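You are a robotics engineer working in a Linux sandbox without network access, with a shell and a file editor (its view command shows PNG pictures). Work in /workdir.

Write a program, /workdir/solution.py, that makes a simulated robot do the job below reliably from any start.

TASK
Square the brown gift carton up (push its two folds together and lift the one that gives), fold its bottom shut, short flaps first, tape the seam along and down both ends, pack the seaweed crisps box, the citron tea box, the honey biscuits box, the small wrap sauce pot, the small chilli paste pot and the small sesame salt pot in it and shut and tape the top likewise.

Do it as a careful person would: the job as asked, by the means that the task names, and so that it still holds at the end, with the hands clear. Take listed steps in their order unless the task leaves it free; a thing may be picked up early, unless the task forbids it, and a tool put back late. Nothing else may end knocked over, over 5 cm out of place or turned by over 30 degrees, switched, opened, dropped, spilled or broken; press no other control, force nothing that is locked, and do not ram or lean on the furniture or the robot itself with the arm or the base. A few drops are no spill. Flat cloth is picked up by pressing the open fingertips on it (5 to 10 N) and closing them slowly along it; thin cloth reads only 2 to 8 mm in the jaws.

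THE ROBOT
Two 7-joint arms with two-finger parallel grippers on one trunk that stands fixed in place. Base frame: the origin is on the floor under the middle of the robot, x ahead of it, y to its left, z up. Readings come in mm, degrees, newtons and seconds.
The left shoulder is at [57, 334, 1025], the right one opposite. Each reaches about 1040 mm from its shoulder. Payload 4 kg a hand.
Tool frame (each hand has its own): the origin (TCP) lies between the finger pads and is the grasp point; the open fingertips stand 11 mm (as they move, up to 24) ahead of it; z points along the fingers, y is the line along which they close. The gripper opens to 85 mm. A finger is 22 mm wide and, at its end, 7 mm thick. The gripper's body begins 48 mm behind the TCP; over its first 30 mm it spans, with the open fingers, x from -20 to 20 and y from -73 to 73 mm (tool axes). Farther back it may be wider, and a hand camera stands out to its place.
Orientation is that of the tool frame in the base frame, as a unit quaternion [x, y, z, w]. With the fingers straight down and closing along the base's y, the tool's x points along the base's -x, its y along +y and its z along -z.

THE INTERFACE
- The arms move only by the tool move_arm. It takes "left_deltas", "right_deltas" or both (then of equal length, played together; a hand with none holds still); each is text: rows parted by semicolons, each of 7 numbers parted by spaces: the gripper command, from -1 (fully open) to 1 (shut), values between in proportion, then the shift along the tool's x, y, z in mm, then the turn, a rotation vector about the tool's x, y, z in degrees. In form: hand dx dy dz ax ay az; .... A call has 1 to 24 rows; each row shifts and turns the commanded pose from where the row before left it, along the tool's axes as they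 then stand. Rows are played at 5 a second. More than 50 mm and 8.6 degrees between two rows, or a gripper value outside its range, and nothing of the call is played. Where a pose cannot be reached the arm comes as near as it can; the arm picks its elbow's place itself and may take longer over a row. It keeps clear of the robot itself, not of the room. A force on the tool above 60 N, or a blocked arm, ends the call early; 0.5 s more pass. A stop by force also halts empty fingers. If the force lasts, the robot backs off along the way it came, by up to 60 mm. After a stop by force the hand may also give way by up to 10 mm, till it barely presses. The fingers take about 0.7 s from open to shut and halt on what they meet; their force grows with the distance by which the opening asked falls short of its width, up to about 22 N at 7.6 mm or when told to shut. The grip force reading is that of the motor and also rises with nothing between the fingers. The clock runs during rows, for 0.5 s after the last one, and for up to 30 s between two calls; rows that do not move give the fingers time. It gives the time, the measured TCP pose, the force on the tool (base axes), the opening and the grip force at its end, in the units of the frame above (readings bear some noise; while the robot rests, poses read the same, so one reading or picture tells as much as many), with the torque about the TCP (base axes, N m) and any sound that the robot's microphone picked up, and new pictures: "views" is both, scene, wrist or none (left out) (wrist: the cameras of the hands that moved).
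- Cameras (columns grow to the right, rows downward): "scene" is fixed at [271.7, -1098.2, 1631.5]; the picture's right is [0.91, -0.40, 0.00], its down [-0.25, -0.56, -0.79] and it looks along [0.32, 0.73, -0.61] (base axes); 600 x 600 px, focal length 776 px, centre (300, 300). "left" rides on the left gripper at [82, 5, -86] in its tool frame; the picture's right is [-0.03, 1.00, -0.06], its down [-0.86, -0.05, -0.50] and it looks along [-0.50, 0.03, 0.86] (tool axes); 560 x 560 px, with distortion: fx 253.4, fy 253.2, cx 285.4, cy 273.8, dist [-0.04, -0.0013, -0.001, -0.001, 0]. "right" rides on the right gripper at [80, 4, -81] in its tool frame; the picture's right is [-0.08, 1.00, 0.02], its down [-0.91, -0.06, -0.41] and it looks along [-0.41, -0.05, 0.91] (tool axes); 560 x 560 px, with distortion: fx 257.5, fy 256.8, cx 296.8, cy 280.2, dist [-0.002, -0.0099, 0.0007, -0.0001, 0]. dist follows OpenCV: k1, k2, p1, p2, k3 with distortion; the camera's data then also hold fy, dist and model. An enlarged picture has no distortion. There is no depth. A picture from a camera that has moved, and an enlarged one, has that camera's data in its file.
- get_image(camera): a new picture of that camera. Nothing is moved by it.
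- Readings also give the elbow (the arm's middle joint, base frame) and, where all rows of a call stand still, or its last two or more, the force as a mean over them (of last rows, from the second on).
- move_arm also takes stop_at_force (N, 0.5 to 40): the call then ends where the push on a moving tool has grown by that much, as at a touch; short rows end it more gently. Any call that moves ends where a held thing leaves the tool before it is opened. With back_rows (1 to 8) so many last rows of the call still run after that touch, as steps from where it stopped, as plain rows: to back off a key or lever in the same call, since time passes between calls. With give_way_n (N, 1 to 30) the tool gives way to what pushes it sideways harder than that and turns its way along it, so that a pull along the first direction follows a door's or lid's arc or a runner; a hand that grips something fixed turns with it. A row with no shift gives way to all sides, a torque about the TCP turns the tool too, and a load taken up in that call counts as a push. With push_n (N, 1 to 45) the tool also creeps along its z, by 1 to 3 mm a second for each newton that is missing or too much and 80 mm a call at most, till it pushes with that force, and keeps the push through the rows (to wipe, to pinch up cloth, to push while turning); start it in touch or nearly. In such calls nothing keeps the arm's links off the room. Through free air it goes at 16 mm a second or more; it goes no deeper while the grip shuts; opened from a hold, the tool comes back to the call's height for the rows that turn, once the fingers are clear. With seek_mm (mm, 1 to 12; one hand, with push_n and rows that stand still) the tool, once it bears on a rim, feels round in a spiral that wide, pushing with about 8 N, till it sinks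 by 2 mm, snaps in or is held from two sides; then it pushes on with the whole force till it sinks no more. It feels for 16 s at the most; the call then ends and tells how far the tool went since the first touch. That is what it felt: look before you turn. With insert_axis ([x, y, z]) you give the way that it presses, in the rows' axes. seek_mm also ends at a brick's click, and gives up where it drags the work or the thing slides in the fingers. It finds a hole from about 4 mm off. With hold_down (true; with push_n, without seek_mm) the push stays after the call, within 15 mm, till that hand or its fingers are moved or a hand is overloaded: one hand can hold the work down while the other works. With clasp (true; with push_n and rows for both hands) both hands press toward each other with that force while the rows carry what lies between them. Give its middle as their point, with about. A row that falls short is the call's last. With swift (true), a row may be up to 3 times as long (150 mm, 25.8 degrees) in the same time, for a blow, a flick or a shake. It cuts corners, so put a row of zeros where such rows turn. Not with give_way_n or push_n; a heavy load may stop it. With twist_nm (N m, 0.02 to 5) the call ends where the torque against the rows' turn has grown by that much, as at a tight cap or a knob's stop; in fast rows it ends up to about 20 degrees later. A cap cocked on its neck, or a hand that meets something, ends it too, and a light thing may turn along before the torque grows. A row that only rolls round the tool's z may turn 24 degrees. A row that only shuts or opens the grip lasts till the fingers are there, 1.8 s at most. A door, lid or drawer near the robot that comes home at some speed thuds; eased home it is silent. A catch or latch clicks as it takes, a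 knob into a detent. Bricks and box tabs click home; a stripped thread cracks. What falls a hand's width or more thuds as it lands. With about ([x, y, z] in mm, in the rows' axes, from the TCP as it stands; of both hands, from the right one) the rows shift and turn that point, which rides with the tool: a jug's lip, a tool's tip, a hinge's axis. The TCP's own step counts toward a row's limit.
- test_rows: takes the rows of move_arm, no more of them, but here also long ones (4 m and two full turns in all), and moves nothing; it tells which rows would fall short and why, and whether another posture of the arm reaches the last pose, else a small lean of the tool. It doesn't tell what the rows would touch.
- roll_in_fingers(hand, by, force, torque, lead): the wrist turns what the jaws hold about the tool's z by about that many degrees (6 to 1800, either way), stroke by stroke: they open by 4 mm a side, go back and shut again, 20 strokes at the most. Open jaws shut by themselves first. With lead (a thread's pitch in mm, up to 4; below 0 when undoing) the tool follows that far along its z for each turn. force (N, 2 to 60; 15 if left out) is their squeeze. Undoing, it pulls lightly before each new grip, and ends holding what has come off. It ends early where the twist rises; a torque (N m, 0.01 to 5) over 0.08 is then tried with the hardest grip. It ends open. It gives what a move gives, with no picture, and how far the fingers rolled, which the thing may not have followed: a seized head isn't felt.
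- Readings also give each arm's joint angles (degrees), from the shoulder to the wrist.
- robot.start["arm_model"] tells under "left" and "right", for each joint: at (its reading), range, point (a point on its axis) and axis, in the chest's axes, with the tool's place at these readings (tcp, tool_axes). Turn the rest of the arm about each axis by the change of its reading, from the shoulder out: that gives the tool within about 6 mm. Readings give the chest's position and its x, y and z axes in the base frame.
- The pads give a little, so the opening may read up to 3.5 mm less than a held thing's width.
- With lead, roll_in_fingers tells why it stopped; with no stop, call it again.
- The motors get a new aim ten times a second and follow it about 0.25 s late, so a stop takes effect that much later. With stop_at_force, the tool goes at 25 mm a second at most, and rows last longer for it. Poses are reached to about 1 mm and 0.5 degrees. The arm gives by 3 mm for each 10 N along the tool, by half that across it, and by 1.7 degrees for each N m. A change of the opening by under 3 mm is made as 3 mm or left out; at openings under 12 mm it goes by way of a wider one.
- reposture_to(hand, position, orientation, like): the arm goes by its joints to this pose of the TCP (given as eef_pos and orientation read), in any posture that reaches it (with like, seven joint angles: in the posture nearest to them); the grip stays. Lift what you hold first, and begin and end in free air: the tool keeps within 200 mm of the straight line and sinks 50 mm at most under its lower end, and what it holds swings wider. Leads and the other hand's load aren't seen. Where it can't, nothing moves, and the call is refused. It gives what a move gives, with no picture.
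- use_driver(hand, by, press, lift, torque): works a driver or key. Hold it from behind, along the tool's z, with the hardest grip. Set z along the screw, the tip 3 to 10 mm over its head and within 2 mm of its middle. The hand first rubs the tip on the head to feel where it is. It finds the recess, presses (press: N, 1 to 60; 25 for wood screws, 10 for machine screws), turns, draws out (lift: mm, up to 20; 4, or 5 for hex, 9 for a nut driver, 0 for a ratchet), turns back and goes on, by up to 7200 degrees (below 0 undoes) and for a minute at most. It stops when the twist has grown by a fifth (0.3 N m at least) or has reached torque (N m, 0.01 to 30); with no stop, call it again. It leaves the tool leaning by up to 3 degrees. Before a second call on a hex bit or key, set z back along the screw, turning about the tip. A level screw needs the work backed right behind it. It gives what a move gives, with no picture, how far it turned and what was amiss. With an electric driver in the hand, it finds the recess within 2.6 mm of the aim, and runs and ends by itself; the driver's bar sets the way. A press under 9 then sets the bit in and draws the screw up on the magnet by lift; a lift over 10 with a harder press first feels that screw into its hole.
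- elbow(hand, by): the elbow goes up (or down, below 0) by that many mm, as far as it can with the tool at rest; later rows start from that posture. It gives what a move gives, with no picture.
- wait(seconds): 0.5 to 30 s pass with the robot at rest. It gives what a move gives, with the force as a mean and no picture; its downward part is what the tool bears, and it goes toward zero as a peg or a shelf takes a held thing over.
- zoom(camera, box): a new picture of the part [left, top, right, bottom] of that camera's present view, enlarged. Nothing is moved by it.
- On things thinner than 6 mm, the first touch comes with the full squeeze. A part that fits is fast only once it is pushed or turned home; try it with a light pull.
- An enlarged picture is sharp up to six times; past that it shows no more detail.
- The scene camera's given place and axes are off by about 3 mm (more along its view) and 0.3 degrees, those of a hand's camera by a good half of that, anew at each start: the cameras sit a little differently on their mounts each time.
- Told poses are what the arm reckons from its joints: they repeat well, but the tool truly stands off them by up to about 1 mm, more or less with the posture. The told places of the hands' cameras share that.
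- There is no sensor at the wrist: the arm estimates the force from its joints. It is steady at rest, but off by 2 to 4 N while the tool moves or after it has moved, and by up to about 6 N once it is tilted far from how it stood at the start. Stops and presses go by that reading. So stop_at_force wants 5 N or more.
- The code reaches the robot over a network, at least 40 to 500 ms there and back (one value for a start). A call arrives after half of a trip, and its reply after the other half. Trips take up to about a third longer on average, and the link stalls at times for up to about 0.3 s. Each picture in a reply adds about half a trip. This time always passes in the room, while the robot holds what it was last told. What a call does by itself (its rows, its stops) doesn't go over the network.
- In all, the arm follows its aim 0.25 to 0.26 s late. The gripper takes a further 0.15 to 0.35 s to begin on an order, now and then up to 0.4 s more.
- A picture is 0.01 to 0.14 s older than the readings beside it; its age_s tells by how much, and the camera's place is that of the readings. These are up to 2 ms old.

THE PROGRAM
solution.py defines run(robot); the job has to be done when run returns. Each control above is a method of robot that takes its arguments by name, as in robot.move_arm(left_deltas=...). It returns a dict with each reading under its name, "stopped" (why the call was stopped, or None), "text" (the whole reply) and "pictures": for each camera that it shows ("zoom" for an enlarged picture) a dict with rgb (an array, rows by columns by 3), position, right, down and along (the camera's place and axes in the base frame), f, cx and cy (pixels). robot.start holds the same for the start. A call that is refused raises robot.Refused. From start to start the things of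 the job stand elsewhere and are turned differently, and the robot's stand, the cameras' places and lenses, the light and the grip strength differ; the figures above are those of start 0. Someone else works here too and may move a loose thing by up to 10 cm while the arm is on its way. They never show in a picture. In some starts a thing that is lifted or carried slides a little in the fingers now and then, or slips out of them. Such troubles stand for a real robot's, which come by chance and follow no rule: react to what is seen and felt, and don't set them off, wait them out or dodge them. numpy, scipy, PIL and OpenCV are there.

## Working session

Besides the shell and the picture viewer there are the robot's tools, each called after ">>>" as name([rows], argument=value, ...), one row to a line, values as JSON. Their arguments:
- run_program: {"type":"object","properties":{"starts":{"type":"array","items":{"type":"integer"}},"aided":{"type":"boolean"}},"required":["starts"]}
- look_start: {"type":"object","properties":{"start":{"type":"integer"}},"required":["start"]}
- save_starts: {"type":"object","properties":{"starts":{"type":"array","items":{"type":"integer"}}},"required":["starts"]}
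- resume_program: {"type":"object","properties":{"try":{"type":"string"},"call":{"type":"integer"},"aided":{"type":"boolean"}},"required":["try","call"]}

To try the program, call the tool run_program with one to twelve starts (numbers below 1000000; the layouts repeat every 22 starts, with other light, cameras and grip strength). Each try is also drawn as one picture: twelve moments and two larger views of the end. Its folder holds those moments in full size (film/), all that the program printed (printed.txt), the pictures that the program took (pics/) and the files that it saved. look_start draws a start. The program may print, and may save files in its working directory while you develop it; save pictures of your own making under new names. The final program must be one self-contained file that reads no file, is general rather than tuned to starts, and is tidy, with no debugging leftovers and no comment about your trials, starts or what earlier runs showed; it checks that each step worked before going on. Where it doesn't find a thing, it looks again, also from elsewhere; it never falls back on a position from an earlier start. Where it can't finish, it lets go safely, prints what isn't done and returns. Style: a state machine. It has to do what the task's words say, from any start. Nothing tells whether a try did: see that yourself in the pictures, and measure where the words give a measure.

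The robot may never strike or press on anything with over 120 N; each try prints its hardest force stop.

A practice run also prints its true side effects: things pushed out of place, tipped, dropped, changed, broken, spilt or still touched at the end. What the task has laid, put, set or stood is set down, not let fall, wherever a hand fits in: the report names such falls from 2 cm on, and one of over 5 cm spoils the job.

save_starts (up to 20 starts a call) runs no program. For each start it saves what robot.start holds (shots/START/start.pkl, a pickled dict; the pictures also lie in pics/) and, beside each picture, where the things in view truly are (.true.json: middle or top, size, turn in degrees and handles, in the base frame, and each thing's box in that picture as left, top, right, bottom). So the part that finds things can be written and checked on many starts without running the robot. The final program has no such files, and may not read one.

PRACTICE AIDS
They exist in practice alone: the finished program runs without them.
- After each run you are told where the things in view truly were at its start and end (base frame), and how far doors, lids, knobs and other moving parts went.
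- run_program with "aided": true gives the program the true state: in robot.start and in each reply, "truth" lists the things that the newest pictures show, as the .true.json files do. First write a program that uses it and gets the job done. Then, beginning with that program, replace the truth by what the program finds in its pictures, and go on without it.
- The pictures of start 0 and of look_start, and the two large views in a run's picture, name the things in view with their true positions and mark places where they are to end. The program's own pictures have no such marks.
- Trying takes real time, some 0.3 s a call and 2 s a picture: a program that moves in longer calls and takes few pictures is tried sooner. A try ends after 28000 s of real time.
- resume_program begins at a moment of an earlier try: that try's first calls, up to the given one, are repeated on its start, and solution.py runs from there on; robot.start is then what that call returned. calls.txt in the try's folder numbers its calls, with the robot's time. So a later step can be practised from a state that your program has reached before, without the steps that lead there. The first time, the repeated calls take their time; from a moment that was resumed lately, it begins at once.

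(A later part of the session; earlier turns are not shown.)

```bash
cd /workdir && cat src/e_bench.py && cat src/d_things.py
```

```text
# ---------------------------------------------------------------- the bench

def places_round(thing, reach, step, yaws):
    """Rows of (x, y, z, yaw) round a thing."""
    span = steps(-reach, reach, step)
    return np.array(list(product(thing.foot[0] + span, thing.foot[1] + span, thing.foot[2:], yaws)))


def at_places(balls, places):
    return carried(np.array(balls, float), places[:, :3], Rotation.from_rotvec(np.radians(places[:, 3:]) * UP).as_matrix())


def moved(thing, foot, yaw):
    thing = deepcopy(thing)
    thing.foot, thing.yaw = np.array(foot, float), yaw
    return thing


class Bench:
    """What stands on the table, and the ways of looking at it and reaching for it."""

    def __init__(self, robot):
        self.rig = Rig(robot)
        self.table = self.sign = self.tray = self.gun = self.carton = None
        self.guesses, self.goods, self.packed, self.held = [], [], 0, {}

    def things(self):
        things = [self.table, self.sign, self.tray, self.gun, self.carton] + self.goods
        return [thing for thing in things if thing and thing not in self.held.values()]

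    def solids(self, *but):
        """All that a hand has to keep off, with the guesses at how the carton stands since it was last seen."""
        things = self.things() + [self.carton.slot(i) for i in range(self.packed)] + self.guesses * (self.carton not in but)
        return [solid for thing in things if thing not in but for solid in thing.solids()]

    def inward(self, points):
        """How far the points lie inside the table's front edge."""
        return (points[..., :3] - self.table.foot) @ self.table.axes[:, 0]

    def strain(self, hand, wrists, places):
        """How far the worst of these places of the wrist lies outside an easy reach."""
        wrists = at_places(np.column_stack([wrists, np.zeros(len(wrists))]), places)[..., :3]
        distance = norm(wrists - self.rig.arm[hand].shoulder)
        return np.abs(distance - np.clip(distance, 330, 680)).max(1)

    def homeward(self, hand, point, swing=0):
        return heading(yaw_of(self.rig.arm[hand].shoulder - point) + swing)

    def plan(self, hand, way, ranges, solids, **options):
        choice, merit = self.rig.best(hand, way, ranges, solids, **options)
        if merit < WORST_MERIT:
            raise Trouble('the %s hand has no room or reach for its work' % hand)
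        return choice

    def reach(self, hand, poses, width=None, alone=True, others=None, then=None):
        """Bring the hand to the first of the poses; alone, the other hand makes way for it."""
        rig, other = self.rig, OTHER[hand]
        if alone and gap_to_balls(rig.swept(hand, poses), rig.balls(other)) < 70:
            self.park(other)
        if width is not None:
            rig.jaws(**{hand: width})
        rig.approach(hand, poses, self.solids(), others, then)

    def expect(self, hand, pose, complaint):
        if norm(self.rig.pose(hand)[0] - pose[0]) > 9:
            raise Trouble(complaint)

    def park(self, hand):
        rest = self.rig.arm[hand].shoulder + (380, -190 * SIDE[hand], 60), leaning(-X, 15)
        self.rig.approach(hand, [rest, rest], self.solids())

    def withdraw(self, hand):
        """Draw the hand back from whatever it is near, the clearest way that the arm can go."""
        rig = self.rig
        position, axes = pose = rig.aim[hand] = rig.pose(hand)
        ways = unit([-axes[:, 2], UP - axes[:, 2], UP])
        balls = carried(rig.hand(hand), position + ways[:, None] * np.array([[0], [15], [40], [80], [130]]), axes)
        gaps = np.minimum(gap_to_solids(balls, self.solids()), gap_to_balls(balls, rig.balls(OTHER[hand])))
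        if gaps[0, 0] < 25:
            ease = [rig.arm[hand].follow([pose, shifted(pose, 130 * way)], rig.posture(hand))[1][0] for way in ways]
            merit = np.minimum(gaps, 20).sum(1) + 0.5 * np.clip(ease, -20, 20)
            with suppress(Trouble):
                rig.shift(hand, 130 * ways[merit.argmax()], step=12)

    def gaze(self, hand, point, radius, swing=0, slants=(35, 25, 45, 12), alone=True):
        """Go and take a picture of what lies round the point."""
        def way(slant, more):
            toward = self.homeward(hand, point, swing + more)
            axes = leaning(toward, slant + 14)
            return [(point + 380 * (UP * cosd(slant) + toward * sind(slant)) - axes @ EYE, axes)] * 2

        others = None if alone else self.rig.balls(OTHER[hand])
        choice = self.plan(hand, way, (slants, (0, 20, -20, 40, -40)), self.solids(), width=85, wanted=35, others=others)
        self.reach(hand, way(*choice), 85, alone)
        return self.rig.view(hand, point, radius)

    def screens(self, thing):
        """Solids that may hide the thing."""
        return self.carton.screens() if isinstance(thing, (Box, Pot, Gun)) else []

    def locate(self, guesses, hands=HANDS):
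        """Look for a thing that may have been moved; of several guesses at it, gives the one that fits best."""
        views, first = [], guesses[0]
        for attempt, (reach, swing) in enumerate(((110, 15), (160, 45), (220, -25))):
            for hand in hands[::-1]:
                views.append(self.gaze(hand, first.middle(), first.RADIUS + reach - 50, SIDE[hand] * swing, alone=len(hands) > 1))
            found = deepcopy(guesses)
            for thing in found:
                thing.seek(views, reach, min(thing.SWING * (attempt + 1), 180), screens=self.screens(thing))
                thing.refine(views)
            thing = max(found, key=lambda thing: thing.score + 0.03 * (thing is found[0]))
            if thing.score > thing.SURE:
                return thing
        raise Trouble('the %s is not to be found' % first.NAME)

    def confirm(self, thing, *hands, rise=False):
        """A last look from close by: corrects the thing's place, unless it has been moved."""
        views = [self.rig.view(hand, thing.middle(), thing.RADIUS) for hand in hands]
        seen = deepcopy(thing)
        seen.seek(views, thing.RADIUS / 2, min(thing.SWING, 12), rise, self.screens(thing))
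        shift, spin = seen.foot - thing.foot, (seen.yaw - thing.yaw) * bool(thing.SWING)
        plain = seen.score > 0.27
        if seen.score < 0.6 * thing.SURE or norm(shift) > (12 if plain else 20) or abs(spin) > 8:
            raise Trouble('the %s is not where it was' % thing.NAME)
        trust = np.clip(25 * norm(shift) / thing.RADIUS, 0.4, 1) * plain
        thing.foot, thing.yaw = thing.foot + trust * shift, thing.yaw + trust * spin

    def find_goods(self, views, kind, count, centre, reach, taken=()):
        """The best matches for goods of one kind, on the tray or beside it."""
        probe, found = kind(centre, 0), []
        places = places_round(probe, reach, 5, np.unique(steps(-kind.SWING, kind.SWING, 10)))
        places[:, 2] = self.floor(places)
        scores = probe.rate(views, places, probe.BLUR)
        for _ in range(count + 5):
            for other in list(taken) + found:
                scores[norm(places[:, :2] - other.foot[:2]) < (40 if other.score > other.SURE else 12)] = -9
            place = places[scores.argmax()]
            found.append(kind(place[:3], place[3]))
            found[-1].settle(views, screens=self.screens(probe))
        return sorted((good for good in found if good.score > good.SURE), key=lambda good: -good.score)[:count]

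    def find_all_goods(self, spots):
        """Look for the goods that are still to be packed: on the tray, round the given spots, then farther afield."""
        wanted = {Pot: max(3 - self.packed, 0), Box: min(6 - self.packed, 3)}
        around = [self.tray.foot + 150 * heading(yaw) for yaw in (-90, 0, 90)]
        self.goods = []
        for i, centre in enumerate([self.tray.foot, *spots, *around, self.tray.foot]):
            hand = 'left' if centre[1] > -200 else 'right'
            views = [self.gaze(hand, centre + 40 * UP, 190, 25 * (i % 3 - 1) * (i > 0), (20, 35, 50, 5))]
            for kind, count in wanted.items():
                missing = count - sum(isinstance(good, kind) for good in self.goods)
                self.goods += self.find_goods(views, kind, missing, centre, 130, self.goods) if missing else []
            if len(self.goods) == sum(wanted.values()):
                return
        raise Trouble('not all goods are to be found')

    def floor(self, points):
        """The height at which a thing stands at each point."""
        on_tray = (np.abs((points[..., :3] - self.tray.foot) @ self.tray.axes)[..., :2] < (90, 125)).all(-1)
        return self.table.foot[2] + 4 * on_tray

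    def take(self, hand, thing, width):
        """Grip the thing as firmly as it will bear; it then counts as part of the hand."""
        rig = self.rig
        if not (rig.nip(hand, width) if isinstance(thing, Box) else rig.squeeze(hand, width, 7 if isinstance(thing, Pot) else width)):
            rig.jaws(**{hand: min(85, max(width, rig.width(hand)) + 12)})
            raise Trouble('the %s is not properly between the fingers' % thing.NAME)
        position, axes = rig.aim[hand]
        self.held[hand] = thing
        rig.load[hand] = carried(thing.balls(), axes.T @ (thing.foot - position), axes.T @ thing.axes)

    def release(self, hand, width):
        self.rig.jaws(**{hand: width})
        self.rig.load[hand] = NO_BALLS
        self.held.pop(hand, None)


# ---------------------------------------------------------------- the things

CARD, FLAP = 3.5, 81
SHORT_FLAPS, LONG_FLAPS = ('left', 'right'), ('near', 'far')


class Table(Thing):
    """The table: its foot point lies on the front edge of its top, and x points inward."""
    NAME, BLUR = 'table', 4
    ends = ()

    def shape(self):
        """Beyond either end of the work, other furniture may rise above the top."""
        return [block((400, 0, -40), (800, 2400, 80))] + [block((200, y + 400 * np.sign(y), 0), (1600, 800, 440)) for y in self.ends]

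    def screens(self):
        return []

    def edges(self):
        return line((0, -400, 0), (0, 550, 0), spacing=6)


class Tray(Thing):
    NAME, RADIUS, BLUR = 'tray', 170, 8

    def shape(self):
        return [block((0, 0, 2), (180, 250, 4))] + [block((87 * s, 0, 6), (6, 250, 12)) for s in (-1, 1)] + \
               [block((0, 122 * s, 6), (180, 6, 12)) for s in (-1, 1)]

    def screens(self):
        return []

    def edges(self):
        return np.vstack([line((90 * s, -110, 12), (90 * s, 110, 12)) for s in (-1, 1)] +
                         [line((-75, 125 * s, 12), (75, 125 * s, 12)) for s in (-1, 1)])


class Sign(Thing):
    """The instruction board behind the work: x runs along its lower edge, y away from its reader."""
    NAME, BLUR, SLOPE = 'instruction board', 8, turn(X, -26)

    def shape(self):
        return [block(self.SLOPE @ (0, 40, 150), (425, 80, 300), self.SLOPE)]

    def screens(self):
        return []

    def edges(self):
        rules = [line((x, 0, 0), (x, 0, 0) + self.SLOPE @ (0, 0, 120)) for x in (-209, -103, 0, 103, 209)]
        return np.vstack(rules + [line((-210, 0, 1), (210, 0, 1), spacing=6)])


class Gun(Thing):
    """The tape gun on its side: x runs from its handle to its nose."""
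    NAME, RADIUS, BLUR = 'tape gun', 170, 7
    ROLLER, ROLLER_RADIUS = np.array([141.5, -50.5, 32.0]), 12

    def shape(self):
        roll = [block((36, 10, 29), (105, 44, 58), turn(UP, yaw)) for yaw in (0, 45, 90, 135)]
        return roll + [block((-88, -16.5, 29), (130, 22, 34)), block((112, -32, 29), (84, 62, 58)),
                       block((-20, -17, 2), (56, 50, 4))]

    def middle(self):
        return self.at(0, 0, 40)

    @staticmethod
    def grip(tilt):
        """The pose of a hand on the handle, in the gun's own frame; its camera looks along the handle.

        The fingertips rest on the base plate and against the roll, or the gun's weight would turn it in a weak grip.
        """
        axes = leaning(-X, tilt, 180)
        return np.array([-16, -16.5, 4]) - axes @ (-11, 0, fingertip(22)), axes

    @staticmethod
    def seen_grip(view, pose, grip):
        """The grip as the hand's camera shows it: the gun's weight turns it in the fingers, and it may slide."""
        sides = np.vstack([line(*[(x - 170, y, 38.5) for x in np.geomspace(30, 135, 21)]) for y in (-27.5, -5.5)])
        ends = [line((x, y, z), (x, y + 11, z), spacing=1) for x, y, z in ((-153, -22, 22), (-23, -22, 44), (-38, 10, 0))]
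        edges = np.vstack([sides, *ends, circle((36, 10, 5), 52.5, 2)[50:75]])
        points = edges[:, :3] - grip[0]
        inward = -np.sign(points) * Y * (np.arange(len(edges)) < len(sides))[:, None]
        red = np.clip(2 * np.log((view.rgb[..., 0] + 5) / (view.rgb[..., 1] + 5)), 0.6, 1.8)
        slips = np.array(list(product(steps(-4, 14, 3), (1,), steps(-6, 2, 2), (0,), steps(-14, 14, 1), (-1, 0, 1))))
        nudges = np.array(list(product(*[{0, -size, size} for size in (1, 0.7, 1, 0, 0.6, 0.4)])))
        to_base = grip[1] @ pose[1].T
        for blur in np.geomspace(1.2, 0.25, 7):
            spins = Rotation.from_rotvec(np.radians(slips[:, 3:])).as_matrix().transpose(0, 2, 1)
            inside, rim, outside = (pose[0] + ((points + s * blur * inward) @ spins + slips[:, None, :3]) @ to_base for s in (1, 0, -1))
            scores = view.read(red, inside) - view.read(red, outside) + view.match(rim, edges[:, 3:] @ spins @ to_base, blur)
            scores = scores.mean(1) - 0.006 * norm(slips)
            slip, spin = slips[scores.argmax()], spins[scores.argmax()]
            slips = np.vstack(slips[np.argsort(-scores)[:int(25 * blur)], None] + blur * nudges)
        Gun.note = slip, scores.max(), rim[scores.argmax()]
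        if scores.max() < 0.35 or abs(slip[4]) > 12:
            raise Trouble('the tape gun has turned too far in the fingers')
        return grip[0] - spin @ slip[:3], spin @ grip[1]

    def way_down(self, grip, cant, short=False):
        """The way to that pose, or to just behind it; for more reach, the hand may cant sideways a little."""
        pose = self.at(*grip[0] + short * np.array([-6, 0, 2.5])), self.axes @ turn(X, cant) @ grip[1]
        return [shifted(pose, 110 * UP), pose]

    def balls(self):
        """They leave room for the nose to droop."""
        rim = [(*((36, 10, z) + 38 * heading(a)), 15) for a in range(0, 360, 30) for z in (15, 43)]
        nose = [(x, y, z, 12) for x, y in (self.ROLLER[:2], (120, -30), (98, -30)) for z in (-50, -20, 12, 46)]
        return np.array(rim + nose + [(x, -16.5, 29, 17) for x in (-140, -115, -90, -65)])

    def screens(self):
        return []

    def edges(self):
        handle = line((-151, -27, 43), (-25, -27, 43), (-25, -6, 43), (-151, -6, 43), (-151, -27, 43), spacing=5)
        return np.vstack([handle, circle((36, 10, 55), 52.5), circle((36, 10, 55), 37), circle((141.5, -50.5, 57), 12, 4)])


class FallenGun(Gun):
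    """The gun in one of the ways in which it may come to rest, known by its roll about its handle.

    Each has a pitch, a height of the middle, and the edge over which and the angle by which it is tipped to right it.
    """
    SWING, SURE = 180, 0.3
    RESTS = {0: (0, 29, 0, 0), -90: (20.8, 49, -24, 45), 90: (6.8, 45.5, 29, -45), 180: (4, 29, -62, 78)}

    def __init__(self, foot, yaw, roll):
        super().__init__(foot, yaw)
        pitch, height, self.edge, self.tip = self.RESTS[roll]
        self.roll, self.body = roll, turn(Y, -pitch) @ turn(X, roll)
        self.origin = height * UP - self.body @ (0, 0, 29)

    def shape(self):
        return placed(super().shape(), self.origin, self.body)

    def edges(self):
        """The upper halves of the handle, the roll and the roller."""
        parts = [outline(block((-88, -16.5, 29), (126, 21, 28)), 5)]
        parts += [np.vstack([circle((x, y, z), radius, 5) for z in ends]) for x, y, radius, ends in
                  ((36, 10, 52.5, (5, 55)), (141.5, -50.5, 12, (7, 57)))]
        edges = np.vstack([part[(part - part.mean(0))[:, :3] @ turn(X, self.roll)[2] > 0] for part in parts])
        return np.hstack([self.origin + edges[:, :3] @ self.body.T, edges[:, 3:] @ self.body.T])

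    def tipping(self, spin, tilt, roll):
        """Poses in which a hand takes the handle, spins the gun on the table, tips it and draws back."""
        position, axes = self.origin + self.body @ (-75, -16.5, 29) + 9 * UP - self.edge * Y, leaning(-X, tilt, roll)
        stages = [(yaw, 0) for yaw in np.linspace(0, spin, 7)] + [(spin, tip) for tip in steps(5, abs(self.tip), 10) * np.sign(self.tip)]
        poses = [(self.foot + turn(UP, self.yaw + yaw) @ (self.edge * Y + turn(X, tip) @ position),
                  turn(UP, self.yaw + yaw) @ turn(X, tip) @ axes) for yaw, tip in stages]
        return [shifted(poses[0], 110 * UP), *poses, backed(poses[-1], 70)]


class Box(Thing):
    """One of the three boxes. A grip is a width and the yaws toward which the hand may lean with it."""
    NAME, RADIUS, SWING, BLUR, SURE, HEIGHT = 'box', 70, 90, 3, 0.3, 36
    GRIPS = ((46, (0, 180)), (72, (90, 270)))

    def shape(self):
        return [block((0, 0, 18), (72, 46, 36))]

    def balls(self):
        return np.array([(x, y, z, 9) for x in (-29, 0, 29) for y in (-16, 16) for z in (9, 27)], float)

    def edges(self):
        return line(*[(36 * x, 23 * y, 36) for x, y in ((1, 1), (1, -1), (-1, -1), (-1, 1), (1, 1))], spacing=3)


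class Pot(Thing):
    """One of the three pots."""
    NAME, RADIUS, SWING, BLUR, SURE, HEIGHT = 'pot', 60, 0, 3, 0.3, 36
    GRIPS = ((54, range(0, 360, 18)),)

    def shape(self):
        return [block((0, 0, 18), (53, 14, 36), turn(UP, yaw)) for yaw in range(0, 180, 45)]

    def balls(self):
        return np.array([(*(18 * heading(a) + z * UP), 9) for a in range(0, 360, 45) for z in (9, 27)])

    def edges(self):
        return circle((0, 0, 36), 27, spacing=3)


class FlatCarton(Thing):
    """The folded carton: x runs from its left fold to its right one, y toward its top flaps."""
    NAME, RADIUS, BLUR = 'flat carton', 230, 8

    def shape(self):
        return [block((0, 0, 6), (370, 252, 12))]

    def screens(self):
        return []

    def edges(self):
        parts = [line((-185, -42, 6), (-185, 42, 6)), line((185, -45, 12), (185, 45, 12))]
        for s in (-1, 1):
            parts.append(line((-182.5, 45 * s, 7), (-182.5, 123 * s, 7), (-27.5, 123 * s, 12.5), (-27.5, 45 * s, 12.5)))
            parts.append(line((-22.5, 47 * s, 12.5), (-22.5, 126.5 * s, 12.5), (182.5, 126.5 * s, 12.5), (182.5, 47 * s, 12.5)))
        return np.vstack(parts)


class Carton(Thing):
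    """The opened carton: x runs from its left wall to its right one.

    It stands with its working end up, or lies with that end toward the robot. Its angles are that of its
    corners and those of the flaps at the working end (0 is open, 90 shut); sealed says that this end has
    been taped, floored that the other one has.
    """
    NAME, RADIUS, SURE = 'carton', 190, 0.22

    def __init__(self, foot, yaw, corner=90, lying=True, floored=False):
        super().__init__(foot, yaw)
        self.lying, self.floored, self.sealed = lying, floored, False
        self.angle = dict.fromkeys(SHORT_FLAPS + LONG_FLAPS, 0)
        self.angle['corner'] = corner

    def height(self):
        """Height of the middle of the four walls."""
        if self.lying:
            return 80 * sind(self.angle['corner']) + CARD
        return 47 if self.floored else 126

    def middle(self):
        return self.at(0, 0, self.height())

    def top(self, x=0, y=0, z=0):
        """A point measured from the middle of the standing carton's shut upper end."""
        return self.at(x, y, self.height() + 47 + z)

    def slot(self, number):
        """A good at its place in the carton: a row of pots, and a row of boxes on top of them."""
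        layer, index = divmod(number, 3)
        kind, spacing = ((Pot, 58), (Box, 53))[layer]
        return kind(self.at((0, -1, 1)[index] * spacing, 0, (1, 2, 2)[index] * CARD + layer * Pot.HEIGHT), self.yaw + 90)

    def wall(self, side):
        """Middle, outward normal, length and height of a wall, measured from the middle of the four."""
        across, sign = heading(self.angle['corner']), 1 if side in ('right', 'far') else -1
        if side in SHORT_FLAPS:
            normal = sign * np.array([across[1], -across[0], 0])
            return sign * 105 * X + normal * CARD / 2, normal, 160, 83.2
        return sign * (80 * across + Y * CARD / 2), sign * Y, 210, 90.6

    def on_flap(self, side, angle, radius):
        """A point on the middle line of an upper flap's outer face, and the way that folds the flap."""
        middle, normal, _, height = self.wall(side)
        out, face = UP * cosd(angle) - normal * sind(angle), normal * cosd(angle) + UP * sind(angle)
        return self.middle() + self.axes @ (middle + UP * height / 2 + radius * out + face * CARD / 2), -self.axes @ face

    def panels(self, side):
        """A wall, its flap at the working end and its flap at the other end."""
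        middle, normal, length, height = self.wall(side)
        along = np.array([-normal[1], normal[0], 0])
        solids = [block(middle, (CARD, length, height), np.column_stack([normal, along, UP]))]
        for end, angle in ((UP, self.angle[side]), (-UP, 90 * self.floored)):
            out, face = end * cosd(angle) - normal * sind(angle), normal * cosd(angle) + end * sind(angle)
            solids.append(block(middle + end * height / 2 + out * FLAP / 2, (CARD, length - 5, FLAP), np.column_stack([face, along, out])))
        return placed(solids, self.height() * UP, np.column_stack([X, UP, -Y]) if self.lying else np.eye(3))

    def shape(self):
        return [solid for side in SHORT_FLAPS + LONG_FLAPS for solid in self.panels(side)]

    def edges(self):
        """The edges of the panels, but for creases that lie too flat to show."""
        if self.sealed:
            top, across = (self.height() + 47) * UP, heading(self.angle['corner'])
            corners = np.array([107 * x * X + 82 * y * across for x, y in ((1, 1), (1, -1), (-1, -1), (-1, 1), (1, 1))])
            return np.vstack([line(*corners * 1.016), line(*corners + top), *[line(p * 1.01, p * 1.01 + top) for p in corners[1:]],
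                              *[line(top + (-108, y, 1), top + (108, y, 1)) for y in (-25, 25)]])
        parts = []
        for side in SHORT_FLAPS + LONG_FLAPS:
            wall, *flaps = self.panels(side)
            edges = outline(wall, 13)
            height = (edges[:, :3] - wall.centre) @ wall.axes[:, 2] / wall.half[2]
            parts.append(edges[((height < 0.99) | (self.angle[side] > 25)) & ((height > -0.99) | self.floored)])
            for flap in flaps:
                edges = outline(flap)
                parts.append(edges[(edges[:, :3] - flap.centre) @ flap.axes[:, 2] > 1 - FLAP / 2])
        return np.vstack(parts)

    def sides(self, *sides):
        return placed([solid for side in sides for solid in self.panels(side)], self.foot, self.axes)

    def balls(self):
        points = np.vstack([outline(solid, 38) for solid in self.shape()])[::4, :3]
        return np.column_stack([points, np.full(len(points), CARD)])

    def refine(self, views):
        for swing in (15, 4, 2):
            self.tune(views, 'corner', self.angle['corner'] + np.linspace(-swing, swing, 9), max(swing / 5, 1))
            for side in SHORT_FLAPS + LONG_FLAPS:
                if self.angle[side] < 85:
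                    step = swing / 2 if self.angle[side] > 12 else min(swing / 2, 2)
                    self.tune(views, side, self.angle[side] + step * np.array([0, -1, 1, -2, 2]), max(step / 3, 1.2))
            self.settle(views, (max(swing / 5, 1), 1))

    def tape_contrast(self, views):
        """For spots along the seam and down both ends, how much they differ in colour from the card on either side."""
        spots = [((x, 0), (8, 0), UP) for x in steps(-92, 92, 21)]
        spots += [((108.5 * s, -depth), (0, 3), s * self.axes[:, 0]) for s in (-1, 1) for depth in (13, 32)]
        for middle, spread, normal in spots:
            rows, contrasts = np.linspace(np.subtract(middle, spread), np.add(middle, spread), 7), [0]
            points = np.array([[self.top(x, y + dy, z) for x, z in rows for dy in steps(-10, 10, 2)] for y in (0, -43, 43)])
            for view in views:
                if unit(view.eye - points[0, 0]) @ normal > 0.15:
                    colours = np.median(np.log(view.read(view.rgb, points) + 5), 1)
                    contrasts.append(norm(colours[1:] - colours[0]).min())
            yield max(contrasts)

    def let_go(self):
        """Flaps that nothing holds spring back by about half; short ones stay down under a long one."""
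        covered = max(self.angle[side] for side in LONG_FLAPS) > 25
        for side in () if self.sealed else LONG_FLAPS if covered else SHORT_FLAPS:
            self.angle[side] *= 0.58 if self.angle[side] > 59 else 1
```

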